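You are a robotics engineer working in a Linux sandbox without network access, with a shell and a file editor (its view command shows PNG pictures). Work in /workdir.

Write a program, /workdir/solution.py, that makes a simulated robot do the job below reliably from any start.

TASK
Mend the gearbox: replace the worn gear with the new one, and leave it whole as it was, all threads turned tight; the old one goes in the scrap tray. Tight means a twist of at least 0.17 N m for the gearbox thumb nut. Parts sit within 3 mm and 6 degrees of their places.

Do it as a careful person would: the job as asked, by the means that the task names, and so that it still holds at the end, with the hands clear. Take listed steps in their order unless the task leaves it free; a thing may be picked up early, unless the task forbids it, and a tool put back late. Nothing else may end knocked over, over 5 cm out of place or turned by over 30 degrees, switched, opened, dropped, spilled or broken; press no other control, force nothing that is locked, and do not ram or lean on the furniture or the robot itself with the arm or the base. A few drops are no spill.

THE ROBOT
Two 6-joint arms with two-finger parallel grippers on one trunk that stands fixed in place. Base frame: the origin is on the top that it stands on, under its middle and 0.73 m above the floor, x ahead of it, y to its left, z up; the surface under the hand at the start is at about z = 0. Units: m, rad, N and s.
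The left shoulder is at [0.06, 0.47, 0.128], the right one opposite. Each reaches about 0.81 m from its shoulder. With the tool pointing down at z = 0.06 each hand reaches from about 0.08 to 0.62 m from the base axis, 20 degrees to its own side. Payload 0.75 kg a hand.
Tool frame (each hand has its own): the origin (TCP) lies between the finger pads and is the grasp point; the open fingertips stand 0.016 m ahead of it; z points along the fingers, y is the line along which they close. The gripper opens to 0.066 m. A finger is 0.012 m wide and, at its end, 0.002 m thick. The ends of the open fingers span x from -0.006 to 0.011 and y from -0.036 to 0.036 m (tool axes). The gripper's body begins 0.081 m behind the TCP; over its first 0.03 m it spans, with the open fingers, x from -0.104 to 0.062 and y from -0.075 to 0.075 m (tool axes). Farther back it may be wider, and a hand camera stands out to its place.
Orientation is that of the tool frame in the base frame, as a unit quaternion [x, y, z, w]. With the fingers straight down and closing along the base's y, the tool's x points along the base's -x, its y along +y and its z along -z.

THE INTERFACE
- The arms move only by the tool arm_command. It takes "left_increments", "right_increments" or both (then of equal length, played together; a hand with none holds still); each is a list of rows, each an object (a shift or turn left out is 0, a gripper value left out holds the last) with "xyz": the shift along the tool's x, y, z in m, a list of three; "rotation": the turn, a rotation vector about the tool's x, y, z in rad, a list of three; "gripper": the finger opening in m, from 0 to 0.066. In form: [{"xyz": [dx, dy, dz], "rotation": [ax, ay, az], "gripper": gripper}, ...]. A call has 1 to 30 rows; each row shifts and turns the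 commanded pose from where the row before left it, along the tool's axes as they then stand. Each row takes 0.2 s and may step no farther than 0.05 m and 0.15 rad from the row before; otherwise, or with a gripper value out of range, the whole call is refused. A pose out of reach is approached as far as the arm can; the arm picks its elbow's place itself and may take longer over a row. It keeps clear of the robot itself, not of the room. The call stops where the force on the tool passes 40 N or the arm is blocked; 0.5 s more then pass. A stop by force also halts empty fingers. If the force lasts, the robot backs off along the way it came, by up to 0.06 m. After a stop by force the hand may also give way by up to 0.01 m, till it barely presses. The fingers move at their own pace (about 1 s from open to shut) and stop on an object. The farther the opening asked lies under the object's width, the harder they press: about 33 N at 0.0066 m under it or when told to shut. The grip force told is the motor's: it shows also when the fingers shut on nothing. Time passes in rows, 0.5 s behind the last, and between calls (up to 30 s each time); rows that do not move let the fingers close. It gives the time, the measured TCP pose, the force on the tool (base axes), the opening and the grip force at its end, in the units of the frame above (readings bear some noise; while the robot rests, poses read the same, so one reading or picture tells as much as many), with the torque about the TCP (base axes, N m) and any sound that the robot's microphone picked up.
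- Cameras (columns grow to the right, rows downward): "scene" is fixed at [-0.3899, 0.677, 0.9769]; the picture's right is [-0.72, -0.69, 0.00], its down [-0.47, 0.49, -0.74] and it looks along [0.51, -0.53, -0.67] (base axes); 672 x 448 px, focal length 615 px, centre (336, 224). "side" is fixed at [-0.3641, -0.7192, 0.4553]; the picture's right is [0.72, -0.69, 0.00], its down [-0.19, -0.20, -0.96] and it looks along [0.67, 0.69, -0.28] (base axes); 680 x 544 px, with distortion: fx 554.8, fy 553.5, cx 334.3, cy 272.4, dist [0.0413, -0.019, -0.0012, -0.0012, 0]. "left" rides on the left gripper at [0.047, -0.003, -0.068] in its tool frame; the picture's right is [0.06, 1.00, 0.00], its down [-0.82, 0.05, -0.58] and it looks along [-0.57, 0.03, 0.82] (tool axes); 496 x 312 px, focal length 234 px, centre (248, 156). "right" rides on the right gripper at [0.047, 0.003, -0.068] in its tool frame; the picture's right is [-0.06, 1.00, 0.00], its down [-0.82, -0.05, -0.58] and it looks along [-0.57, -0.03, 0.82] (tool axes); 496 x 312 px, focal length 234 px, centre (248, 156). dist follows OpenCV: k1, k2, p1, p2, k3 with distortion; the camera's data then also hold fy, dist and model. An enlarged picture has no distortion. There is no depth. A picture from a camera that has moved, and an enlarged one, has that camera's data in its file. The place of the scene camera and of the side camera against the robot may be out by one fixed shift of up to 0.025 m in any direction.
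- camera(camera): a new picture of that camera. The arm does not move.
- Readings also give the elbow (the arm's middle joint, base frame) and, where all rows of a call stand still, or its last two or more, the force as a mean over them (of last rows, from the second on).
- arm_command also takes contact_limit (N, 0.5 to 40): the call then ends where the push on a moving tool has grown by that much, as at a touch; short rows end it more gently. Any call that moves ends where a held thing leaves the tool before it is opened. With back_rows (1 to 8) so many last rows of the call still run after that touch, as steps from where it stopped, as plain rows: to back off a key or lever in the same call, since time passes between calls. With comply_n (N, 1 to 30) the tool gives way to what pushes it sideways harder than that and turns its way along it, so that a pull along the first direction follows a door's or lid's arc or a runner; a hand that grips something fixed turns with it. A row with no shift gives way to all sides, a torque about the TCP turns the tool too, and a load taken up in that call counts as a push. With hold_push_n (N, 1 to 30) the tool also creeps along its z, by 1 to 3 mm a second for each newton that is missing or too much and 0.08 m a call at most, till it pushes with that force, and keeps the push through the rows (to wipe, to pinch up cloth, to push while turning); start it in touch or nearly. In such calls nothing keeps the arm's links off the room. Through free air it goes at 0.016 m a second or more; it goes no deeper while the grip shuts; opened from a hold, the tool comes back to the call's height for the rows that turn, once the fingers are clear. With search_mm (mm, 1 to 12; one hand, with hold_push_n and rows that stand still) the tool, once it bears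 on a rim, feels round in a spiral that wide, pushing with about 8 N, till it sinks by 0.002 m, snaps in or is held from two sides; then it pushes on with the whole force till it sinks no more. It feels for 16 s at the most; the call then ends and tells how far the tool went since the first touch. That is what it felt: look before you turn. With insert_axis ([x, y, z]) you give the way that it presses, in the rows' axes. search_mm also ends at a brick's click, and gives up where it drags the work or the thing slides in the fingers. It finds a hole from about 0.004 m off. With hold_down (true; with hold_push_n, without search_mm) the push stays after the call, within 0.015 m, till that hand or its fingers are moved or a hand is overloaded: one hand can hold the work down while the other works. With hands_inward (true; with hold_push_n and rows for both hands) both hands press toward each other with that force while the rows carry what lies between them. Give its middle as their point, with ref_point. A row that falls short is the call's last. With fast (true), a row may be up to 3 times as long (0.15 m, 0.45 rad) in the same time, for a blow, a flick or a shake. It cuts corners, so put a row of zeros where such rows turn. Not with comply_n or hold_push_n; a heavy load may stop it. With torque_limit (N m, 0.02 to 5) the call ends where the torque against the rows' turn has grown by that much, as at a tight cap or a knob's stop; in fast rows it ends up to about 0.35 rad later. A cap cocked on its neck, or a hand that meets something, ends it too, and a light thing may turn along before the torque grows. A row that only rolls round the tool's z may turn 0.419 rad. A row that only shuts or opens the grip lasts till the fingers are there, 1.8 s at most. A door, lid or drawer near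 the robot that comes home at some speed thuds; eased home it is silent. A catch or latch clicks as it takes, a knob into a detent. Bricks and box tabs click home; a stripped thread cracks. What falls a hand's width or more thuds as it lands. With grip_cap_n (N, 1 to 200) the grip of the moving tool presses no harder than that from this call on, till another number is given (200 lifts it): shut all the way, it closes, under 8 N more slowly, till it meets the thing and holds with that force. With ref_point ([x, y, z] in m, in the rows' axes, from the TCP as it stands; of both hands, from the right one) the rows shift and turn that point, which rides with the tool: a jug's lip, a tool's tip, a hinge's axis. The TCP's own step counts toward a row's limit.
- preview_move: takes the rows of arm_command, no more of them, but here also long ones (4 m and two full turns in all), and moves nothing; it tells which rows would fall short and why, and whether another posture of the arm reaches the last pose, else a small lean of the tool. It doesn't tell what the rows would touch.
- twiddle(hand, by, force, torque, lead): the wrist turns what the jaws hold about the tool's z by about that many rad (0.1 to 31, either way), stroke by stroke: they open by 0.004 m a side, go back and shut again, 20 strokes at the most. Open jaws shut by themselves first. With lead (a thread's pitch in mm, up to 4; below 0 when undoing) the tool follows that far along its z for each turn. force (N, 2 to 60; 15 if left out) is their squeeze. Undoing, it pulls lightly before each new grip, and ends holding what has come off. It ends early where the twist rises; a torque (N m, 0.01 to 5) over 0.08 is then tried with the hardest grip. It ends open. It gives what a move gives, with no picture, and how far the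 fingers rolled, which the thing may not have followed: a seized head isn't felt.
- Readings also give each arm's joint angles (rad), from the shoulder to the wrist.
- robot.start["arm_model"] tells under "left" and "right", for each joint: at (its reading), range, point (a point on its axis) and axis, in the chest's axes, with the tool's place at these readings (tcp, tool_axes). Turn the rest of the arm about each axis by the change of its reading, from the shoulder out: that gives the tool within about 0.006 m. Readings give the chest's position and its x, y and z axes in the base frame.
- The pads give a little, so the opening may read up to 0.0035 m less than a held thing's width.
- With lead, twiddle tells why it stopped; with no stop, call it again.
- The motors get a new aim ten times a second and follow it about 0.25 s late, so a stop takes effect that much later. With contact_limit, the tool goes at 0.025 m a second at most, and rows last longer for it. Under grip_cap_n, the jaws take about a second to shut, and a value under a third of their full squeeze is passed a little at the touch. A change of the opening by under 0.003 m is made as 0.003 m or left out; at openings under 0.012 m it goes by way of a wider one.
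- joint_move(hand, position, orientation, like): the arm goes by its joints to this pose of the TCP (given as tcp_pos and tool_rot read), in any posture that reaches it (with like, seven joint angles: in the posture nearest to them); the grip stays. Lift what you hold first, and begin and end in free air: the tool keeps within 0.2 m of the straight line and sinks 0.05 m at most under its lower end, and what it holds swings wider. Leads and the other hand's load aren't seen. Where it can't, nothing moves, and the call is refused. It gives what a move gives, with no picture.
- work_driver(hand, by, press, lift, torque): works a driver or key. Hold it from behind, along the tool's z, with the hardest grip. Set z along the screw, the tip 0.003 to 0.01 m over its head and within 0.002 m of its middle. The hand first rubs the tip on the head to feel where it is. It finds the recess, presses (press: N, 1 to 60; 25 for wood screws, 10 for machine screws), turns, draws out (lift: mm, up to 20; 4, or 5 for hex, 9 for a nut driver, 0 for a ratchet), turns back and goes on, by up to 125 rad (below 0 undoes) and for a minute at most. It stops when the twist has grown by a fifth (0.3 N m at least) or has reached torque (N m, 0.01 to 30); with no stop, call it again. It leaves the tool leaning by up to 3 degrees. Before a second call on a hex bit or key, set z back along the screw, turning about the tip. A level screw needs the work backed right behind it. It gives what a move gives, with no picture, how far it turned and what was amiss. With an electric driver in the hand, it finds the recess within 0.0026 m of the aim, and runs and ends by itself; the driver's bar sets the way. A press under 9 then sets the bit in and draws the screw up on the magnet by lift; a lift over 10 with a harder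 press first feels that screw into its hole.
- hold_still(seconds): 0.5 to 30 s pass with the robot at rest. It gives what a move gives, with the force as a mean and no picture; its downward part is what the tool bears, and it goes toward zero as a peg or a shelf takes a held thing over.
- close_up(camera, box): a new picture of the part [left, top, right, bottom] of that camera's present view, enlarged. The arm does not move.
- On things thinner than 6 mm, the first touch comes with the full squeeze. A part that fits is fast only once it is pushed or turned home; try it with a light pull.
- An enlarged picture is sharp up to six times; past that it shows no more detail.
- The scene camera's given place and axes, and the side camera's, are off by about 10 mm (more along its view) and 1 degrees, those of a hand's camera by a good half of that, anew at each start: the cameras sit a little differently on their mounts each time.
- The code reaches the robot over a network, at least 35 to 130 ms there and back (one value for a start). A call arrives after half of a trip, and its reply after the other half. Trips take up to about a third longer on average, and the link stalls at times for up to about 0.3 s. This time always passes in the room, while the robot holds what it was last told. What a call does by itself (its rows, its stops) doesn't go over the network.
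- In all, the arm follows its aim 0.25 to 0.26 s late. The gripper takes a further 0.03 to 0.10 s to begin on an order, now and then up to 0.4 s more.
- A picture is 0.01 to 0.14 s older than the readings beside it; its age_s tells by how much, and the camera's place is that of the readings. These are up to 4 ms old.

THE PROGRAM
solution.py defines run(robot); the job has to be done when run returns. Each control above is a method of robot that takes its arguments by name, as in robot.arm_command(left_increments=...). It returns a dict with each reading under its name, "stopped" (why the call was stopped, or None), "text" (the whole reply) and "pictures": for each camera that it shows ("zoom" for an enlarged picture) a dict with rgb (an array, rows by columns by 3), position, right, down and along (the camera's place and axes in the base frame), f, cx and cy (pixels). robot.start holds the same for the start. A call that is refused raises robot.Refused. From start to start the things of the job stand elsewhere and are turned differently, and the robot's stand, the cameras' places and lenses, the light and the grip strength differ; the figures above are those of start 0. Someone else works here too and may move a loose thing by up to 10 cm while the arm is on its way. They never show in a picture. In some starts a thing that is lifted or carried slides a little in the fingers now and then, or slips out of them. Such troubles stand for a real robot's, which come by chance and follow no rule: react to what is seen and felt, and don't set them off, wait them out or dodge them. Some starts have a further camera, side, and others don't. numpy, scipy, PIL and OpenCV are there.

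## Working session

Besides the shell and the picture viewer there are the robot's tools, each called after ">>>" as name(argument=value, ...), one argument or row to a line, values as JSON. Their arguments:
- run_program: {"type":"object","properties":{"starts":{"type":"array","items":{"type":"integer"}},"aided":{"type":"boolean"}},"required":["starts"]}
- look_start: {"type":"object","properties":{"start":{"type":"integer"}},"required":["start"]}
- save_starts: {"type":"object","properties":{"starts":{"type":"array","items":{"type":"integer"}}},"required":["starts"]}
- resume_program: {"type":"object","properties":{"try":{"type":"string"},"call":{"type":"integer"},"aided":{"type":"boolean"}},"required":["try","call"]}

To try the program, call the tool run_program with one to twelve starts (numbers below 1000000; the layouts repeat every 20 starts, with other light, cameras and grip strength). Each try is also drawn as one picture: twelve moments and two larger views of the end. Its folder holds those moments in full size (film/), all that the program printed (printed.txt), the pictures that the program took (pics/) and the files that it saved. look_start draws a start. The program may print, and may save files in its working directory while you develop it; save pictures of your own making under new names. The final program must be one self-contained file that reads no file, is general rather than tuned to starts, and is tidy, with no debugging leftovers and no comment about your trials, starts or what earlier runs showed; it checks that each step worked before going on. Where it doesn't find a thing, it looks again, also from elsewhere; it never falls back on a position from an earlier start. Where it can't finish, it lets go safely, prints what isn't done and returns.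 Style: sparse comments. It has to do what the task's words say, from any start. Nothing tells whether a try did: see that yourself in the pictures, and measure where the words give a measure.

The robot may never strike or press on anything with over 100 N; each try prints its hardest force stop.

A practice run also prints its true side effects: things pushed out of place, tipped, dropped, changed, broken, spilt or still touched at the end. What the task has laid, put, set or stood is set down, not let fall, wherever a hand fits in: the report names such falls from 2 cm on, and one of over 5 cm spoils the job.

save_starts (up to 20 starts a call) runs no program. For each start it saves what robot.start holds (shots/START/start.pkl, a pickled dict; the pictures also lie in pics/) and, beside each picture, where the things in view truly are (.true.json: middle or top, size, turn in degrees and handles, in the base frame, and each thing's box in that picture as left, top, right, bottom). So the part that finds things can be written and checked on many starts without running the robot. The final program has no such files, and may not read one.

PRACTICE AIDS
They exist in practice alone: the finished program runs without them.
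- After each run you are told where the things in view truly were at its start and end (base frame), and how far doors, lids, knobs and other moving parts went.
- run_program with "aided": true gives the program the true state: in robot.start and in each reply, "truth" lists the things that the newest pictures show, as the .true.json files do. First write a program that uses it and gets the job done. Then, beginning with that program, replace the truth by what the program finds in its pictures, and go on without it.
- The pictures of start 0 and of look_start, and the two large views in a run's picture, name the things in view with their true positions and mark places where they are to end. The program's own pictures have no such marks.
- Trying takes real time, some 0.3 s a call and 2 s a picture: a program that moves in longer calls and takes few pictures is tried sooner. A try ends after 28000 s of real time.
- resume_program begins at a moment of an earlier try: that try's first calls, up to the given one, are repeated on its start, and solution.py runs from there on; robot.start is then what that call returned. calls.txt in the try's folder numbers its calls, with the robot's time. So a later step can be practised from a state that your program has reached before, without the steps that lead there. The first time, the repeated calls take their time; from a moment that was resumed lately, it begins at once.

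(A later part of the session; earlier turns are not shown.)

```bash
cd /workdir; cat dev/job.py
```

```text
from kit import *
from arm import *
from devlog import note, show, checkpoint
#<
REACH = 0.548  # from the shoulder, with the fingers straight down
CLEAR = 0.112  # a height over everything on the bench
GAP = 0.015  # how much wider than a part the fingers open
WRIST = 2.9  # how far the wrist turns to either side
TWIST = 0.17
TIP, PADS = np.array([0, 0, 0.0145]), np.array([0, 0, 0.008])
MEETING = np.array([0.22, 0, 0.27])
TURNS = np.array([0, 30, -30, 60, -60, 90, -90, 120, -120]) * DEG
NUDGES = np.array([(0, 0), (0, 0), (0, 1), (0, -1), (1, 0), (-1, 0)]) * 1.1 * MM


def room(things, points):
    """How far each set of points stays from the things."""
    return np.min([t.distance(points).min(-1) for t in things], 0)


def opening(width):
    return min(width + GAP, 0.066)


def levelled(T, height):
    """A thing that seems to lean only a little lies flat."""
    if tilt(T) > 3.5 * DEG:
        return T
    return raised(pose(apply(T, UP * height), align(T[:3, 2], UP) @ T[:3, :3]), -height)


class Job:
    def __init__(self, robot):
        self.robot = robot
        self.arms = [Arm(robot, "left"), Arm(robot, "right")]
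        self.survey, self.case_lost = Survey(self.arms), True
        self.nuts, self.bridge, self.middle, self.tray = [nut(STUD), nut(-STUD)], bridge(), middle_gear(), scrap_tray()
        self.worn, self.new = first_gear("worn gear", "brown"), first_gear("new gear", "white")
        self.new.mounted, self.new.lost, self.tray.lost = False, True, True
        self.parts = self.nuts + [self.bridge, self.middle, self.worn, self.new, self.tray]
        self.arm, self.held, self.hold = self.arms[0], None, None
        self.kept_free = {}

    # Where things are

    def where(self, part):
        if part is self.held:
            return self.arm.here() @ self.hold
        return self.seat(part, part.height) if part.mounted else part.pose

    def seat(self, part, height=0.0):
        return raised(self.survey.case @ part.seat, height)

    def gearbox(self):
        back = np.eye(4) if self.survey.case is None else inv(self.survey.case)
        shape = CASE + [OUTPUT_GEAR]
        for part in self.parts:
            if part.mounted:
                shape.append(Placed(raised(part.seat, part.height), part.solids, part is self.bridge))
            elif not part.lost:
                shape.append(Placed(back @ self.where(part), part.solids, False))
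        return shape

    def obstacles(self, *but):
        loose = [Placed(self.where(p), p.solids) for p in self.parts if p not in but and not p.lost]
        return POLE + [Placed(self.survey.case, BULK)] + loose

    def distance(self, arm, T):
        return apart(T[..., :3, 3], arm.shoulder)

    def arm_for(self, *places):
        """The arm that reaches all these places, else the one nearest to the first."""
        best = min(self.arms, key=lambda arm: max(self.distance(arm, T) for T in places))
        if all(self.distance(best, T) < REACH for T in places):
            return best
        return min(self.arms, key=lambda arm: self.distance(arm, places[0]))

    def heading(self, arm):
        """Along the gearbox, away from the arm's shoulder."""
        along = self.survey.case[:3, 1] * np.sign(self.survey.case[:3, 1] @ (self.survey.case[:3, 3] - arm.shoulder))
        return np.arctan2(along[1], along[0])

    def hand_on(self, arm, part, T, turn_by=0.0):
        if part.round:
            return pose(apply(T, UP * part.grip), align(UP, T[:3, 2]) @ downward(self.heading(arm) + turn_by))
        along = T[:3, :3] @ self.survey.case[:3, :3].T @ downward(self.heading(arm))
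        return pose(apply(T, UP * part.grip), along) @ pose((0.018, 0, 0))

    def ease(self, part, hand, width):
        """The room that the hand has at a part, or its slack in reach if that is less; enough counts as no more."""
        in_tray = not self.tray.lost and apart(hand[:3, 3], self.tray.pose[:3, 3]) < 0.035
        things = self.obstacles(part, self.tray) if in_tray else self.obstacles(part)
        slack = self.arm.slack(hand @ pose((0, 0, -0.045)))
        return min(room(things, apply(hand, hand_points(opening(width)))), slack, 6 * MM)

    def grasp(self, part):
        """The hand's pose and the width that it closes on. The hand turns, shifts or leans for room and reach."""
        T = self.where(part)
        if part.mounted:
            return self.hand_on(self.arm, part, T), part.width
        if part.round:
            hands = [(self.hand_on(self.arm, part, T, a), part.width) for a in TURNS]
        else:
            shifts = [pose((x, y, 0)) for x in (0, -0.02, -0.04) for y in (0, 0.004, -0.004)]
            hands = [(self.hand_on(self.arm, part, T) @ shift, part.width) for shift in shifts]
        if part is self.middle and tilt(T) > 10 * DEG:
            across = downward(np.arctan2(-T[1, 2], -T[0, 2])) @ turn([0, min(65 * DEG - tilt(T), 0), 0])
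            hands.append((pose(apply(T, UP * part.top / 2), across) @ pose(-PADS), 2 * part.radius))
        leans = [pose(TIP, turn([0, a * DEG, 0])) @ pose(-TIP - UP * abs(a) * 0.1 * MM) for a in (0, -12, 12, -24, 24)]
        grasps = [(hand @ lean, width) for lean in leans for hand, width in hands if tilt(hand @ lean) > 140 * DEG]
        for hand, width in sorted(grasps, key=lambda grasp: -self.ease(part, *grasp)):
            if abs(self.arm.roll_for(hand)) < WRIST:
                return hand, width
        raise Trouble("the %s lies too awkwardly" % part.name)

    def carrying(self, T, heading=None):
        """The hand's pose that brings the held part to T."""
        if self.held.round:
            R = downward(self.heading(self.arm) if heading is None else heading) @ self.hold[:3, :3]
            T = pose(T[:3, 3], align(R[:, 2], T[:3, 2]) @ R)
        return T @ inv(self.hold)

    def free_spot(self, part, arms, stretch=0.0):
        """A place on the board, or else on the table beside it, with room for the part and these arms' fingers.

        Where two arms share no such place, the one that is to take the part may stretch for it.
        """
        rim = strokes(level(part.rim, 0.008), level(np.roll(part.rim, -1, 0), 0.008), 0.01)[:, :3]
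        grid = scatter(UP * BOARD, 0.33, 0.01)[:, :3, 3]
        foot = (grid[:, None] + rim)[..., :2]
        on_board = ((foot > BOARD_SPAN[0] + 0.005) & (foot < BOARD_SPAN[1] - 0.005)).all((1, 2))
        beside = (foot < BOARD_SPAN[0] - 0.02).all(1).any(1) & (foot < BOARD_SPAN[1]).all((1, 2))
        grid[beside, 2] = 0
        grid = grid[on_board | beside]
        T = pose(R=self.survey.case[:3, :3])
        places = apply(self.survey.case, grid)
        things = self.obstacles(part) + [Placed(K, p.solids) for p, K in self.kept_free.items() if p is not part]
        spare = np.minimum(room(things, apply(T, rim) + places[:, None]) - 0.018, places[:, 0] - 0.11)
        for arm in arms:
            hand = self.hand_on(arm, part, T)
            away = apart(hand[:3, 3] + places, arm.shoulder)
            fingers = apply(hand, hand_points(opening(part.width)))
            spare = np.minimum(spare, room(things, fingers + places[:, None]) - 0.008)
            reach = REACH - 0.008 + stretch * (arm is not self.arm)
            spare = np.minimum(spare, 3 * np.minimum(reach - away, away - 0.25))
        if spare.max() < -0.004:
            if len(arms) > 1 and stretch < 0.05:
                return self.free_spot(part, arms, stretch + 0.02)
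            raise Trouble("there is no room for the %s" % part.name)
        merit = np.clip(spare, 0, 0.012) + 10 * np.minimum(spare, 0) + 0.7 * grid[:, 2]
        return pose(places[np.argmax(merit - 0.03 * apart(places, self.where(part)[:3, 3]))], T[:3, :3])

    # Looking

    def look(self, needed=True):
        """Sees the gearbox, which corrects its place and the hand's."""
        arm = self.arm
        view = arm.picture()
        prior, cov = self.survey.expect(arm)
        fit = locate(view, self.gearbox(), prior, 2 * cov + spread(.5, .5, .5, .2, .2, .2), arm.cover())
        show(self, "look", view, fit, prior)
        if fit.share > 0.35 and fit.hits > 15:
            self.survey.learn(arm, fit.X, 4 * fit.cov)
        elif needed and fit.count > 45:
            self.case_lost = True
            raise Trouble("the gearbox is not where it was")
        return view

    def cover(self, part):
        """Tells which points of the camera's frame the fingers, the gearbox or the other parts hide."""
        back, fingers = inv(self.arm.eye()), self.arm.cover()
        if part is self.held or part.mounted:
            return fingers
        others = [p for p in self.parts if p not in (part, self.tray) and not p.lost]
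        things = [Placed(back @ self.survey.case, CASE, False)]
        things += [Placed(back @ self.where(p), p.solids, False) for p in others]
        return lambda P: np.any([fingers(P)] + [t.hides(P, np.zeros(3), 0) for t in things], 0)

    def see(self, part, guess, cov, view=None, enough=0.22):
        """The part's pose near a guess, or None if it isn't there."""
        arm = self.arm
        X = inv(arm.eye()) @ guess
        middle = apply(X, UP * part.top / 2)
        zoom = (1500 + 50 * part.teeth) * middle[2] / arm.lens.f if part.teeth else 1
        if zoom > 1.4:
            view = arm.close_up(middle, zoom)
        elif view is None:
            view = arm.picture()
        twists = (0,)
        if part.teeth:
            twists = np.arange(-1, 2) / 3 * 2 * np.pi / part.teeth
            cov = cov + spread(0, 0, 0, 0, 0, 150 / part.teeth)
        fit = locate(view, part.exact, X, cov, self.cover(part), part.rough, twists)
        colour = colouring(view, fit.X[None], part.colours[:1])[0] / part.colours[0][2]
        show(self, "see", view, fit, X, part, colour)
        good = fit.share > enough and fit.hits > 10 and colour > 0.2 and facing(fit.X) > 0.35
        return arm.eye() @ fit.X if good else None

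    def measure(self, view=None):
        """Sees how the held part sits in the fingers."""
        if self.arm.width < self.held.width / 2:
            raise Trouble("the %s left the fingers" % self.held.name)
        for cov in (spread(1.5, .4, 1.5, .7, 3, .7), spread(4, .5, 4, 1.5, 10, 3)):
            T = self.see(self.held, self.where(self.held), moved(cov, pose(-PADS) @ self.hold), view)
            if T is not None:
                self.hold = inv(self.arm.here()) @ T
                return
        note("UNMEASURED", self.held.name)

    def lookouts(self, hints, middle):
        """Leads a hand from one point of view to the next: over the hints, then over the bench, from a middle out."""
        top = [np.array([x, y, 0]) for x in (0.2, 0.38) for y in (-0.36, -0.18, 0, 0.18, 0.36)]
        top.sort(key=lambda p: apart(p, middle))
        for turn_by in (0, 1.1, -1.1):
            for target in hints + top:
                arm = self.arm if self.held else min(self.arms, key=lambda a: apart(target, a.shoulder))
                outward = (target - arm.shoulder)[:2]
                heading = np.arctan2(outward[1], outward[0]) + turn_by
                place = outward - 0.11 * np.array([np.cos(heading), np.sin(heading)])
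                place *= np.clip(np.linalg.norm(place), 0.22, 0.52) / np.linalg.norm(place)
                place = np.clip(place + arm.shoulder[:2], (0.17, -0.45), (0.45, 0.45))
                if place[0] - target[0] > 0.05:
                    heading = np.arctan2(*(target[:2] - place)[::-1])
                self.use(arm)
                self.travel(arm.within_reach(pose(np.r_[place, 0.18], downward(heading))), None if self.held else 0.066)
                if arm.sureness < 0.8 and not self.held:
                    arm.see_fingers()
                yield arm.picture() if self.case_lost else self.look(needed=False)

    def overview(self):
        return View(self.robot.camera(camera="scene")["pictures"]["scene"])

    def find_gearbox(self):
        scene = self.overview()
        T, share = spot_gearbox(scene, scene.told, self.gearbox())
        note("scene gearbox", None if T is None else T[:2, 3], share)
        for view in self.lookouts([T[:3, 3]] if share > 0.3 else [], (0.3, 0)):
            T, share = spot_gearbox(view, self.arm.eye(), self.gearbox(), self.arm.cover())
            note("hand gearbox", None if T is None else T[:2, 3], share)
            if share > 0.4:
                self.survey.restart(T)
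                self.case_lost = False
                self.look()
                return
        raise LookupError("the gearbox is nowhere to be seen")

    def doubt_of(self, part, T, eye, lean):
        """The covariance of a pose that was guessed from one picture."""
        ray = np.r_[apply(inv(T), eye[:3, 3]), 0, 0, 0] * 0.03
        cov = spread(2, 2, 2, lean, lean, 0.1) if part.round else spread(6, 6, 2, lean / 3, lean / 3, 6)
        return moved(cov, pose(-UP * part.top / 2)) + np.outer(ray, ray)

    def candidates(self, part, view, eye, cover=None):
        """Likely poses of a part: level ones on the bench, and for a fallen part any on the gearbox too."""
        pitch, yaws = (2.5 * MM, (0,)) if part.round else (7 * MM, np.arange(-90, 90, 9) * DEG)
        places = scatter(np.array([0.03, 0, BOARD]), 0.4, pitch, yaws)
        beside = CASE[0].distance(places[:, :3, 3])
        above = [pose(UP * (z - BOARD)) @ places[beside < 0.012] for z in (CASE_TOP, 0.056, 0.07, 0.083) if part.fallen]
        places = self.survey.case @ np.vstack([places[(places[:, 0, 3] < 0.19) & (beside > 0.008)]] + above)
        at = places[:, :3, 3]
        nearest = np.minimum(*(apart(at, arm.shoulder) for arm in self.arms))
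        in_reach = (at[:, 0] > 0.04) & (nearest > 0.13) & (nearest < 0.62)
        places = places[in_reach & (apart(at, eye[:3, 3]) < 1.3 * eye[2, 3])]
        for twin in self.parts:
            if twin is not part and twin.name == part.name and not twin.lost:
                ray = self.where(twin)[:3, 3] - eye[:3, 3]
                aside = np.linalg.norm(np.cross(places[:, :3, 3] - eye[:3, 3], ray), axis=1) / np.linalg.norm(ray)
                places = places[aside > 0.017]
        looks = part.colours, part.solids, 0.7 if part.round else 2
        found = sweep(view, eye, places, *looks, cover, 3)
        note("candidates", part.name, [(np.round(T[:3, 3], 3).tolist(), round(float(s), 2)) for T, s in found])
        found = [T for T, score in found if score > max(0.75, 0.8 * found[0][1])]
        if part.fallen and cover is not None:
            lean, shift = (30, spread(6, 6, 6, 0, 0, 0)) if part is self.middle else (15, 0)
            found += [polish(view, eye, T, self.doubt_of(part, T, eye, lean) + shift, *looks) for T in found]
        return found

    def fell_back(self, part):
        """Sees whether a part that slipped out now sits on its shaft or stud."""
        self.use(self.arm_for(self.seat(part)))
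        self.travel(raised(self.hand_on(self.arm, part, self.seat(part)), part.rise + 0.035), opening(part.width))
        view = self.look(needed=False)
< truncated lines 283-443 >
...caught by its rim or pinion, both wider than its hub, is turned over."""
        if self.held is None:
            if part.lost:
                self.hunt(part)
            self.use(self.arm_for(self.where(part), *goals))
            self.fetch(part)
        for _ in range(3):
            if part is not self.middle or self.arm.width < part.width:
                return
            self.hand_over(part)
        raise Trouble("the %s does not come the right way up" % part.name)

    def pick_up_for(self, part, goal):
        """Gets the part into a hand that reaches the goal, by way of the board if need be."""
        for _ in range(4):
            self.pick_up(part, goal)
            if self.distance(self.arm, goal) < REACH or self.arm is self.arm_for(goal):
                return
            self.lay(self.free_spot(part, self.arms))
            self.use(self.arm_for(goal))
            self.fetch(part)
        raise Trouble("no hand reaches the place of the %s" % part.name)

    # Fitting

    def line_up(self, nudge=(0, 0), wrist=None):
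        """Holds the part right over its shaft or stud; returns the hand's pose as a function of the part's height."""
        arm, part, heading = self.arm, self.held, None

        def at(height):
            return self.carrying(self.seat(part, height) @ pose((*nudge, 0)), heading)

        self.travel(at(part.rise + 0.02))
        self.measure(self.look())
        slid = miss(inv(self.hand_on(arm, part, self.seat(part))) @ self.seat(part), self.hold)
        lean = np.arccos(np.clip(-self.hold[2, 2], -1, 1))
        note("HOLD", part.name, np.round(slid[:3] * 1e3, 1), round(lean / DEG, 1))
        if np.linalg.norm(slid[:2]) > (4 if wrist is None else 1.6) * MM or abs(slid[2]) > 4 * MM or lean > 8 * DEG:
            self.lay(self.free_spot(part, [arm]))
            raise Trouble("the %s slid in the fingers" % part.name)
        if wrist is not None:
            arm.roll_to(wrist)
            heading = arm.heading()
        arm.move(at(part.rise + 0.005), pace=0.008)
        for _ in range(2):
            self.measure(self.look())
            off = miss(self.where(part), at(part.rise + 0.005) @ self.hold)
            arm.settle(at(part.rise + 0.005), self.hold[:3, 3], height=2 * MM, lean=(0.8 if part.round else 0.3) * DEG)
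            if np.linalg.norm(off[:2]) < 2.5 * MM:
                break
        return at

    def height_of(self, part):
        return self.where(part)[2, 3] - self.seat(part)[2, 3]

    def fit(self, part):
        """Slides a gear or the bridge down to its seat."""
        for nudge in NUDGES:
            self.pick_up_for(part, self.seat(part))
            arm, at = self.arm, self.line_up(nudge)
            arm.move(at(part.rise - 0.007), pace=0.003, free=False)
            note("ENTER", part.name, round(self.height_of(part) * 1e3, 1), arm.force)
            if self.height_of(part) < part.rise - 0.003:
                arm.move(at(-0.0025), pace=0.006, free=False)
                self.survey.stir(0.7 * MM, 0.4 * DEG)
                self.measure(self.look())
                off = gap(self.seat(part), self.where(part))
                note("SEAT", part.name, np.round(off[:3] * 1e3, 1), round(tilt(self.where(part)) / DEG, 1), arm.force)
                if np.linalg.norm(off[:2]) < 2.5 * MM and off[2] < 2 * MM and tilt(self.where(part)) < 2.5 * DEG:
                    self.let_go()
                    part.mounted = True
                    arm.move(raised(arm.here(), 0.03), pace=0.015)
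                    return
            arm.move(raised(arm.here(), part.rise + 0.012 - self.height_of(part)), pace=0.008, free=False)
            self.survey.stir(1 * MM, 0.5 * DEG)
        raise Trouble("the %s does not go on" % part.name)

    # The thumb nuts

    def nut_height(self, nut, guess, doubt=1.5):
        T = self.see(nut, self.seat(nut, guess), spread(.4, .4, doubt, .3, .3, .1), self.look())
        return None if T is None else T[2, 3] - self.seat(nut)[2, 3]

    def embrace(self, nut, wrist, check):
        """Brings the open fingers round a nut on its stud, with the wrist wound up."""
        arm, width = self.arm, nut.width + 0.01

        def over(by):
            return pose(apply(self.where(nut), UP * (nut.grip + by)), downward(arm.heading()))

        if np.linalg.norm(miss(arm.here(), over(0))[:3]) < 0.008:
            arm.roll_to(wrist, width)
        else:
            self.travel(raised(self.hand_on(arm, nut, self.where(nut)), 0.026), width)
            self.look()
            for angle in (wrist,) if arm.rolled else (-0.4 * wrist, wrist):
                arm.roll_to(angle)
                self.look()
            arm.rolled = check = True
            arm.settle(over(0.024), side=1.2 * MM, height=3 * MM, lean=1 * DEG)
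            arm.move(over(0), pace=0.008)
        if check:
            seen = self.nut_height(nut, nut.height)
            note("NUT", round(nut.height * 1e3, 2), "seen", seen and round(seen * 1e3, 2))
            if seen is None:
                raise Trouble("the thumb nut can't be seen")
            if abs(seen - nut.height) > 1.5 * MM:
                nut.height = float(np.clip(seen, 0, THREAD))
        arm.settle(over(0), PADS, side=0.6 * MM, height=1.8 * MM, lean=0.7 * DEG)

    def stroke(self, nut, wrist, **options):
        arm, before = self.arm, self.arm.q[5]
        whole = arm.roll_to(wrist, 0, **options)
        self.survey.stir(0.7 * MM, 0.3 * DEG)
        note("STROKE", arm.clock, whole, arm.width, round(arm.q[5], 3), arm.reply[arm.side + "_moment"])
        if abs(arm.width - nut.width + 0.001) > 0.004:
            raise Trouble("the fingers lost the thumb nut")
        nut.height = float(np.clip(nut.height + (arm.q[5] - before) / (2 * np.pi) * PITCH, 0, THREAD + 0.5 * MM))
        return whole

    def comes_off(self, nut):
        """Pulls lightly, and sees whether the nut comes along."""
        arm, before = self.arm, self.arm.here()
        arm.move(raised(before, 0.004), free=False)
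        lifted = arm.here()[2, 3] - before[2, 3]
        seen = self.nut_height(nut, min(nut.height, THREAD) + lifted / 2, 2.5)
        note("PULL", round(lifted * 1e3, 1), "height", round(nut.height * 1e3, 2), "seen", seen and round(seen * 1e3, 2), arm.force)
        if seen is not None and seen > THREAD + 1.5 * MM:
            nut.height = seen
            return True
        arm.move(before, free=False)
        return False

    def unscrew(self, nut):
        self.use(self.arm_for(self.where(nut)))
        for count in range(12):
            self.embrace(nut, -WRIST, count % 2 == 0)
            self.stroke(nut, WRIST)
            if nut.height > THREAD - 0.3 * MM and self.comes_off(nut):
                self.take_up(nut)
                return
        raise Trouble("the thumb nut does not come off")

    def start_thread(self, nut):
        for nudge in NUDGES:
            self.pick_up_for(nut, self.seat(nut))
            arm, at = self.arm, self.line_up(nudge, WRIST)
            arm.move(at(THREAD - 0.003), pace=0.004, free=False)
            note("ENTER", nut.name, round(self.height_of(nut) * 1e3, 1), arm.force)
            if apart(self.where(nut)[:3, 3], at(0) @ self.hold[:, 3]) > 2.2 * MM:
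                arm.move(raised(arm.here(), 0.012), pace=0.008, free=False)
                continue
            nut.mounted, nut.height, self.held = True, THREAD, None
            self.stroke(nut, -WRIST)
            if not self.comes_off(nut):
                return
            self.take_up(nut)
        raise Trouble("the thumb nut does not take")

    def inch(self):
        """Turns the wrist clockwise by a small step and tells the twist that it takes."""
        arm = self.arm
        arm.play(arm.roll_rows(-0.05) + [{}])
        note("TIGHT", round(arm.q[5], 3), arm.reply[arm.side + "_moment"][2], arm.width)
        return arm.reply[arm.side + "_moment"][2]

    def tighten(self, nut):
        """Turns until the twist, less the wrist's own friction, is well over what is asked. Regrips after a slip."""
        arm = self.arm
        for margin in (1.8, 1.6, 1.3):
            self.embrace(nut, 1.2, True)
            friction = np.mean([self.inch() for _ in range(5)][1:])
            arm.grip(0)
            self.survey.stir(1 * MM, 1.5 * DEG)
            width, twists = arm.width, [self.inch() - friction for _ in range(2)]
            while arm.width > width - 0.8 * MM:
                twists.append(self.inch() - friction)
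                twist = np.mean(twists[-3:])
                if twist > margin * TWIST:
                    note("TIGHTENED", "friction %.2f twist %.2f" % (friction, twist), len(twists), margin, width, arm.width)
                    return True
                if len(twists) > 7 and twist < np.mean(twists[-8:-5]) + 0.02:
                    break
            note("REGRIP", np.round(twists, 2), width, arm.width)
            if max(twists) < TWIST:
                break
        return False

    def screw_on(self, nut):
        if nut.lost:
            self.hunt(nut)
        if nut.mounted:
            self.use(self.arm_for(self.where(nut)))
        else:
            self.start_thread(nut)
        for count in range(12):
            self.embrace(nut, WRIST, count % 2 == 0)
            near = nut.height < 1.5 * MM
            whole = self.stroke(nut, -WRIST, pace=0.2 if near else 0.41, torque_limit=0.06 if near else 0.12)
            if count in (2, 6) and nut.height > THREAD - 1.8 * MM and self.comes_off(nut):
                self.take_up(nut)
                break
            if not whole and nut.height < 1.5 * MM and self.tighten(nut):
                self.arm.grip(nut.width + 0.01)
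                nut.height = 0.0
                seen = self.nut_height(nut, 0)
                note("NUT home", seen)
                if seen is not None and seen < 1.5 * MM:
                    self.arm.move(raised(self.arm.here(), 0.03), pace=0.015)
                    return
        raise Trouble("the thumb nut does not get tight")

    # The job

    def survey_bench(self):
        for part in (self.tray, self.new):
            if part.lost:
                self.hunt(part)
        for part, goal in ((self.new, self.seat(self.new)), (self.worn, self.tray.pose)):
            if self.distance(self.arm_for(self.where(part), goal), goal) > REACH - 0.005:
                self.kept_free[part] = self.free_spot(part, self.arms)
                break
        for part in (self.bridge, self.middle):
            self.kept_free[part] = self.free_spot(part, [self.arm_for(self.seat(part))])

    def set_aside(self, part):
        if part.lost:
            self.hunt(part)
        if part.mounted and part in self.nuts:
            self.unscrew(part)
        elif part.mounted or part.fallen or self.held is part:
            self.pick_up(part)
        if self.held is part:
            self.lay(self.free_spot(part, [self.arm]))

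    def tray_floor(self):
        return pose(self.tray.pose[:3, 3] * [1, 1, 0] + UP * (BOARD + 0.004))

    def scrap(self, part):
        for _ in range(3):
            if self.tray.lost:
                self.hunt(self.tray)
            self.pick_up_for(part, self.tray.pose)
            self.travel(self.carrying(raised(self.tray_floor(), 0.11)))
            self.measure(self.look())
            self.observe(self.tray, 5)
            self.lay(self.tray_floor())
            self.arm.move(raised(self.arm.here(), 0.06), width=0.066)
            self.observe(self.tray, 5)
            off = gap(self.tray.pose, part.pose)
            note("SCRAP", np.round(off[:3] * 1e3, 1))
            if abs(off[0]) < 0.031 and abs(off[1]) < 0.019 and tilt(part.pose) < 10 * DEG:
                return
        raise Trouble("the %s is not in the tray" % part.name)

    def recover(self):
        """Gets the hand back to where a step can begin again."""
        arm, part = self.arm, self.held
        if part is not None:
            arm.grip(0)
            if arm.width < part.width / 2:
                part.pose, part.lost, part.fallen, self.held = self.where(part), True, True, None
        if self.held is None:
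            arm.grip(opening(max(arm.width, 0.02)))
        rise = CLEAR + 0.03 - arm.here()[2, 3]
        if rise > 0:
            arm.move(arm.within_reach(raised(arm.here(), rise)), pace=0.012, free=False)

    def steps(self):
        yield "find the tray and the new gear", self.survey_bench, ()
        for part in self.nuts + [self.bridge, self.middle]:
            yield "take off the " + part.name, self.set_aside, (part,)
        yield "lay the worn gear in the scrap tray", self.scrap, (self.worn,)
        for part in (self.new, self.middle, self.bridge):
            yield "fit the " + part.name, self.fit, (part,)
        for part in self.nuts:
            yield "screw the thumb nut on tight", self.screw_on, (part,)

    def attempt(self, action, arguments):
        bumps = 0
        for count in range(7):
            try:
                if count:
                    self.recover()
                for arm in self.arms:
                    if not arm.sureness:
                        arm.see_fingers()
                if self.case_lost:
                    self.find_gearbox()
                return action(*arguments)
            except Trouble as trouble:
                print("Trying again:", trouble)
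                note("TROUBLE", self.arm.clock, trouble)
                bumps += "force" in str(trouble)
                if bumps == 3:
                    raise LookupError("the hand keeps meeting something")
        raise LookupError("it went wrong too often")

    def withdraw(self):
        """Sets down what is held and takes both hands away."""
        for _ in range(3):
            try:
                if self.held is not None:
                    self.recover()
                if self.held is not None:
                    if self.arm.width > 0.04:
                        self.hold = pose(PADS + UP * self.held.radius, downward(0))
                    self.lay(self.free_spot(self.held, [self.arm]))
                if self.arm.width < 0.03:
                    self.arm.grip(0.04)
                for arm in sorted(self.arms, key=lambda a: a is not self.arm):
                    if not arm.parked:
                        self.park(arm)
                return
            except Trouble:
                pass

    def work(self):
        steps = list(self.steps())
        for done, (name, action, arguments) in enumerate(steps):
            checkpoint(self, done, name)
            try:
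                self.attempt(action, arguments)
            except Exception as reason:
                note("CRASH", __import__("traceback").format_exc())
                print("Giving up at '%s': %s." % (name, reason))
                print("Not done: %s." % "; ".join(each[0] for each in steps[done:]))
                return
        print("The gearbox is mended.")


def run(robot):
    job = Job(robot)
    job.work()
    job.withdraw()
```

```bash
cd /workdir; sed -n 280,446p dev/job.py
```

```text
        self.use(self.arm_for(self.seat(part)))
        self.travel(raised(self.hand_on(self.arm, part, self.seat(part)), part.rise + 0.035), opening(part.width))
        view = self.look(needed=False)
        for height in np.arange(0, part.rise + 0.003, 0.005):
            T = self.see(part, self.seat(part, height), spread(.7, .7, 2.5, 2, 2, .5), view, 0.4)
            if T is not None and apart(T[:3, 3], self.seat(part)[:3, 3]) < 3 * MM and tilt(T) < 5 * DEG:
                part.mounted, part.lost, part.fallen = True, False, False
                part.height = max(gap(self.seat(part), T)[2], 0.0)
                return True
        return False

    def hunt(self, part):
        """Finds a part that isn't where it was, or hasn't been seen yet."""
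        if part.fallen and self.fell_back(part):
            return
        scene = self.overview()
        hints = self.candidates(part, scene, scene.told)
        if part.pose is not None:
            hints = [T for T in hints if apart(T[:3, 3], part.pose[:3, 3]) < 0.15][:1] + [part.pose] + hints
        middle = self.survey.case if part.pose is None else part.pose
        for view in self.lookouts([T[:3, 3] for T in hints], middle[:3, 3]):
            eye = self.arm.eye()
            for T in self.candidates(part, view, eye, self.arm.cover()):
                T = self.see(part, T, self.doubt_of(part, T, eye, 10), view, 0.4)
                if T is not None and apply(T, UP * part.top / 2)[2] > -0.005:
                    part.pose, part.lost = levelled(T, part.top), False
                    return
        raise LookupError("the %s is nowhere to be seen" % part.name)

    def observe(self, part, doubt):
        """Sees a part again where it should be."""
        if part.mounted:
            self.look()
            return
        lean = 5 if part.fallen else 1.5
        T = self.see(part, part.pose, spread(doubt, doubt, doubt, lean, lean, 0.1 if part.round else 2), enough=0.3)
        if T is None:
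            part.lost = True
            raise Trouble("the %s is not where it was" % part.name)
        part.pose = levelled(T, part.top)

    # Moving

    def travel(self, goal, width=None):
        """Goes to a pose, over the top of everything."""
        arm, here = self.arm, self.arm.here()
        height = CLEAR + (0.015 if self.held is None else max(0.015, self.hold[2, 3]))
        height += 0.025 * any(p.fallen for p in self.parts)
        way = [goal]
        if apart(here[:3, 3], goal[:3, 3]) > 0.012:
            low = [T for T in (here, goal) if T[2, 3] < height - 0.003]
            way = [arm.within_reach(raised(T, height - T[2, 3])) for T in low] + way
        roll = arm.roll_for(goal)
        if abs(roll - arm.aim[5]) > 1.5:
            if here[2, 3] < height - 0.003 and len(way) > 1:
                arm.move(way.pop(0))
            arm.roll_to(roll)
        arm.move(*way, width=width)

    def park(self, arm):
        self.arm, side = arm, np.sign(arm.shoulder[1])
        self.travel(pose(arm.shoulder * [1, 1, 0] + [0.29, -0.07 * side, 0.22], downward(-0.8 * side)))
        arm.parked = True

    def use(self, arm):
        for other in self.arms:
            if other is not arm and not other.parked:
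                self.park(other)
        self.arm = arm

    def fetch(self, part):
        hand, width = self.grasp(part)
        self.travel(hand @ pose((0, 0, -0.045)), opening(width))
        self.observe(part, 4)
        hand, span = self.grasp(part)
        if span != width:
            self.arm.grip(opening(span))
        self.close_on(part, hand, span)
        self.take_up(part)

    def close_on(self, part, hand, width):
        arm, hand = self.arm, inv(self.where(part)) @ hand
        above = self.where(part) @ hand @ pose((0, 0, -0.024))
        if np.linalg.norm(miss(arm.here(), above)[:2]) > 0.005:
            arm.move(above, pace=0.015)
        arm.move(self.where(part) @ hand @ pose((0, 0, -0.006)), pace=0.012)
        before = self.where(part)
        self.observe(part, 1.5)
        goal = shifted(before @ hand, miss(before, self.where(part))[:3]) if part.round else self.where(part) @ hand
        arm.settle(goal, PADS, side=0.7 * MM, height=1.1 * MM, lean=1.2 * DEG)
        arm.grip(0)
        note("GRIP", part.name, arm.clock, arm.width, np.round(gap(goal, arm.here()) * 1e3, 1))
        if abs(arm.width - width + 0.001) > 0.004:
            part.lost = not part.mounted
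            raise Trouble("the fingers missed the %s" % part.name)

    def take_up(self, part):
        arm, rise = self.arm, part.rise + 0.006 - part.height if part.mounted else 0.012
        self.hold, self.held = inv(arm.here()) @ self.where(part), part
        self.hold[1, 3] = 0
        part.mounted, part.fallen, part.height = False, False, 0.0
        arm.move(raised(arm.here(), rise), pace=0.008, free=False)
        self.survey.stir(0.5 * MM, 0.3 * DEG)

    def let_go(self):
        part, self.held.pose = self.held, self.where(self.held)
        self.arm.grip(opening(max(part.width, self.arm.width)))
        self.held = None

    def lay(self, T):
        """Sets the held part down at T and sees that it lies there."""
        arm, part = self.arm, self.held
        heading = max(self.heading(arm) + TURNS, key=lambda a: self.ease(part, self.carrying(T, a), part.width))
        self.travel(self.carrying(raised(T, 0.02), heading))
        self.measure()
        arm.move(self.carrying(raised(T, -0.003), heading), pace=0.008, free=False)
        self.measure()
        short = apply(self.where(part), level(part.rim, 0))[:, 2].max() - T[2, 3]
        note("LAY", part.name, arm.clock, np.round(T[:3, 3], 3), "short", round(short * 1e3, 1), arm.force)
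        if short > 0.006:
            self.kept_free[Part("something", part.solids, [])] = T
            raise Trouble("something is in the way of the %s" % part.name)
        self.let_go()
        self.kept_free.pop(part, None)
        arm.move(raised(arm.here(), 0.035), pace=0.02)
        self.observe(part, 2)

    def hand_over(self, part):
        """Passes the held gear to the other hand, which takes it by its far side."""
        giver = self.arm
        taker = self.arms[giver is self.arms[0]]
        side = np.sign(giver.shoulder[1])
        ready = {giver: pose(MEETING + [0, 0.15 * side, 0], downward(-side * np.pi / 2))}
        ready[taker] = shifted(ready[giver], np.array([0, -0.3 * side, 0]))
        far = self.hold @ pose(UP * part.top, np.diag([1.0, -1, -1]))
        pitch = np.pi / 2 - max(np.arctan2(-far[0, 2], far[2, 2]), 0) / 2
        self.travel(ready[giver])
        giver.move(pose(MEETING, turn([-side * pitch, 0, 0]) @ ready[giver][:3, :3]))
        self.arm, self.held, part.pose, part.fallen = taker, None, giver.here() @ far, True
        keeper, other = giver, taker

        def hand():
            return pose(apply(part.pose, UP * part.grip), align(UP, part.pose[:3, 2]) @ ready[taker][:3, :3])

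        try:
            self.travel(ready[taker], opening(part.width))
            taker.move(hand() @ pose((0, 0, -0.085)))
            doubt = spread(16, 16, 8, 3, 3, .1)
            part.pose = polish(taker.picture(), taker.eye(), part.pose, doubt, part.colours, part.solids, 0.7)
            self.observe(part, 5)
            taker.move(hand() @ pose((0, 0, -0.04)))
            self.observe(part, 3)
            self.close_on(part, hand(), part.width)
            keeper, other, self.hold = taker, giver, inv(taker.here()) @ part.pose
        finally:
            self.held, part.lost, part.fallen = part, False, False
            other.grip(opening(other.width))
            other.move(other.here() @ pose((0, 0, -0.07)), pace=0.015, free=False)
            other.move(ready[other])
            self.use(keeper)
            keeper.move(ready[keeper])

    def pick_up(self, part, *goals):
        """Gets the part into a hand. A gear caught by its rim or pinion, both wider than its hub, is turned over."""
        if self.held is None:
            if part.lost:
                self.hunt(part)
```

```bash
cd /workdir; cat dev/kit.py
```

```text
from vis import *
#<
# The gearbox's frame: origin on the bench under the middle shaft, y along the row of shafts toward the worn gear.
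BOARD = 0.009
STUD, SHAFT = 0.088, 0.036
CASE_TOP, POST_TOP, SHAFT_TOP, BRIDGE_TOP, STUD_TOP = 0.0432, 0.073, 0.078, 0.081, 0.088
SHAFT_LENGTH = SHAFT_TOP - CASE_TOP
THREAD, PITCH = 6.05 * MM, 1 * MM


def patch(x0, x1, y0, y1, z, nx=2, ny=4):
    return np.array([(x, y, z) for x in np.linspace(x0, x1, nx) for y in np.linspace(y0, y1, ny)])


def dots(r, z, n=8):
    return level(circle(r, n), z)


CASE = [Prism(oblong(-.0395, .0395, -.1035, .1035), BOARD, CASE_TOP, 3 * MM, foot=False)]
CASE += [Ring(.0026, .0448, (a * .031, b * .095), 8) for a in (-1, 1) for b in (-1, 1)]
CASE += [Prism(circle(.0069, 32, (0, y)), CASE_TOP, POST_TOP) for y in (-STUD, STUD)]
CASE += [Prism(circle(.003, 16, (0, y)), CASE_TOP, .077, 1.5 * MM, foot=False) for y in (-SHAFT, 0, SHAFT)]
CASE += [Ring(.002, SHAFT_TOP, (0, y), 10) for y in (-SHAFT, 0, SHAFT)]
MOTOR = Placed(pose((0, .066, .027), turn([0, np.pi / 2, 0])), [Prism(circle(.012, 24), .04, .09, foot=False)])
OUTPUT_GEAR = Prism(circle(.027, 16, (0, -SHAFT)), CASE_TOP, .052, None)
CASE_COLOURS = [("blue", patch(-.033, .033, -.095, .095, CASE_TOP, 2, 8), 0.6),
                ("blue", np.vstack([patch(-.039, .039, -.09, .09, .025, 2, 4),
                                    patch(-.03, .03, -.103, .103, .025, 3, 2)]), 0.6),
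                ("blue", patch(-.004, .004, -.07, .07, BRIDGE_TOP, 2, 4), -0.15),
                ("blue", np.vstack([patch(-.056, .056, -.09, .09, .03, 2, 5),
                                    patch(-.03, .03, -.125, .125, .03, 3, 2)]), -0.5),
                ("brown", patch(-.09, .09, -.14, .14, BOARD, 2, 5), 0.2)]
LEAFLET = Placed(pose((.2, 0, 0), turn([0, 35 * DEG, 0])), [Prism(oblong(0, .05, -.26, .26), 0, .35)])
BULK = [CASE[0], OUTPUT_GEAR, Prism(circle(.008, 8, (0, -SHAFT)), CASE_TOP, .062), MOTOR, LEAFLET]
BULK += [Prism(circle(.003, 4, (0, y)), 0, SHAFT_TOP) for y in (-SHAFT, 0, SHAFT)]
BULK += [Prism(circle(r, 8, (0, y)), 0, top) for y in (-STUD, STUD) for r, top in ((.007, POST_TOP), (.003, STUD_TOP))]
BOARD_SPAN = np.array([[-.114, -.2245], [.184, .2245]])
POLE = [Prism(circle(.055, 12), 0, .1), Prism(circle(.03, 12), 0, 1)]


class Part:
    """A loose thing. Its frame lies in the middle of its underside.

    It has to rise by so much to leave its seat, and is held with the TCP at the height grip, where it is width wide.
    """

    def __init__(self, name, solids, colours, seat=None, rise=0.0, grip=0.0, width=0.0,
                 teeth=0, exact=None, rough=None):
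        self.name, self.solids, self.colours = name, solids, colours
        self.grip, self.width, self.teeth, self.rise = grip, width, teeth, rise
        self.exact, self.rough = exact or solids, rough or solids
        self.rim = solids[0].xy
        self.radius = np.linalg.norm(self.rim, axis=1).max()
        self.round = np.linalg.norm(self.rim, axis=1).min() > 0.95 * self.radius and len(self.rim) > 16
        self.top = max(s.z1 for s in solids if isinstance(s, Prism))
        self.seat = None if seat is None else pose(seat)
        self.mounted, self.height = seat is not None, 0.0
        self.pose, self.lost, self.fallen = None, False, False


def wheel(count, z, rest):
    """The tooth count and the exact and the rough look of a gear wheel of module 1 mm."""
    root, tip = (count / 2 - 1.3) * MM, (count / 2 + 1.05) * MM
    return [count] + [[Teeth(count, z, root, tip, every=k)] + rest for k in (1, 2)]


def nut(y):
    solids = [Prism(circle(.012, 32), .0064, .0164, 1.5 * MM), Prism(circle(.0068, 32), 0, .0064, 1.5 * MM)]
    colours = [("black", np.vstack([dots(.003, .017, 3), dots(.008, .017)]), 1), ("black", dots(.024, .005, 12), -1)]
    exact = [Prism(circle(.01093, 48), .0158, .017, 1.5 * MM, foot=False), Prism(circle(.0119, 24), .0066, .0158, None)]
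    exact += [Teeth(24, z, .01196, .01238, (.27, .11)) for z in (.0066, .0164)]
    return Part("thumb nut", solids, colours, (0, y, BRIDGE_TOP), STUD_TOP - BRIDGE_TOP, .0185, .024, 24, exact)


def bridge():
    solids = [Prism(rounded(.01405, .1, .008), 0, .008, 3 * MM)]
    solids += [Ring(.0033, .008, (0, y), 12) for y in (-STUD, -SHAFT, 0, SHAFT, STUD)]
    colours = [("grey", patch(-.008, .008, -.092, .092, .008, 2, 8), 1),
               ("grey", patch(-.026, .026, -.09, .09, 0, 2, 6), -0.6),
               ("grey", patch(-.005, .005, -.112, .112, 0, 2, 2), -0.2)]
    return Part("bridge", solids, colours, (0, 0, POST_TOP), STUD_TOP - POST_TOP, .0153, .028)


def middle_gear():
    rest = [Prism(circle(.008, 24), .019, .029), Ring(.0032, .029, n=16)]
    solids = [Prism(circle(.026, 32), .010, .019, 5 * MM), Prism(circle(.01, 16), 0, .010, None)] + rest
    colours = [("red", np.vstack([dots(.013, .019), dots(.022, .019, 12)]), 1), ("red", dots(.038, .012, 12), -1)]
    return Part("middle gear", solids, colours, (0, 0, CASE_TOP), SHAFT_LENGTH, .035, .016, *wheel(52, .019, rest))


def first_gear(name, colour):
    bore = Ring(.0032, .019, n=16)
    solids = [Prism(circle(.022, 32), 0, .009, 4 * MM), Prism(circle(.010, 20), .009, .019, 3 * MM), bore]
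    colours = [(colour, np.vstack([dots(.0065, .019), dots(.017, .009)]), 0.6), ("dark", dots(.001, .019, 3), 0.4),
               ("dark", dots(.0065, .019), -0.4)]
    rest = [Prism(circle(.011, 20), .009, .019, None), bore]
    return Part(name, solids, colours, (0, SHAFT, CASE_TOP), SHAFT_LENGTH, .0255, .019, *wheel(44, .009, rest))


def scrap_tray():
    solids = [Prism(rounded(.0546, .0421, .0094), .002, .021, 3 * MM)]
    solids += [Prism(rounded(.052, .0395, .007), .0209, .021, 3 * MM, foot=False)]
    colours = [("yellow", patch(-.047, .047, -.035, .035, .018, 5, 4), 1),
               ("yellow", patch(-.066, .066, -.04, .04, .015, 2, 3), -0.5),
               ("yellow", patch(-.05, .05, -.054, .054, .015, 4, 2), -0.5)]
    return Part("scrap tray", solids, colours)


def spot_gearbox(view, eye, shape, cover=None):
    """The gearbox's pose from one picture, and how well it fits. Its front faces the robot."""
    places = scatter(np.array([0.3, 0, 0]), 0.42, 0.012, np.arange(-84, 90, 12) * DEG)
    fits = [locate(view, shape + [MOTOR], inv(eye) @ T, spread(9, 9, 9, 2, 2, 6), cover)
            for T, score in sweep(view, eye, places, CASE_COLOURS, cover=cover, keep=2) if score > 0.35]
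    if not fits:
        return None, 0
    best = max(fits, key=lambda f: f.hits)
    T = eye @ best.X
    middle, origin = apply(T, [0, 0, 0.05]), eye[:3, 3]
    middle = origin + (middle - origin) * (origin[2] - 0.05) / (origin[2] - middle[2])
    return pose((middle[0], middle[1], 0)) @ spin(np.arctan2(T[1, 0], T[0, 0])), best.share
```

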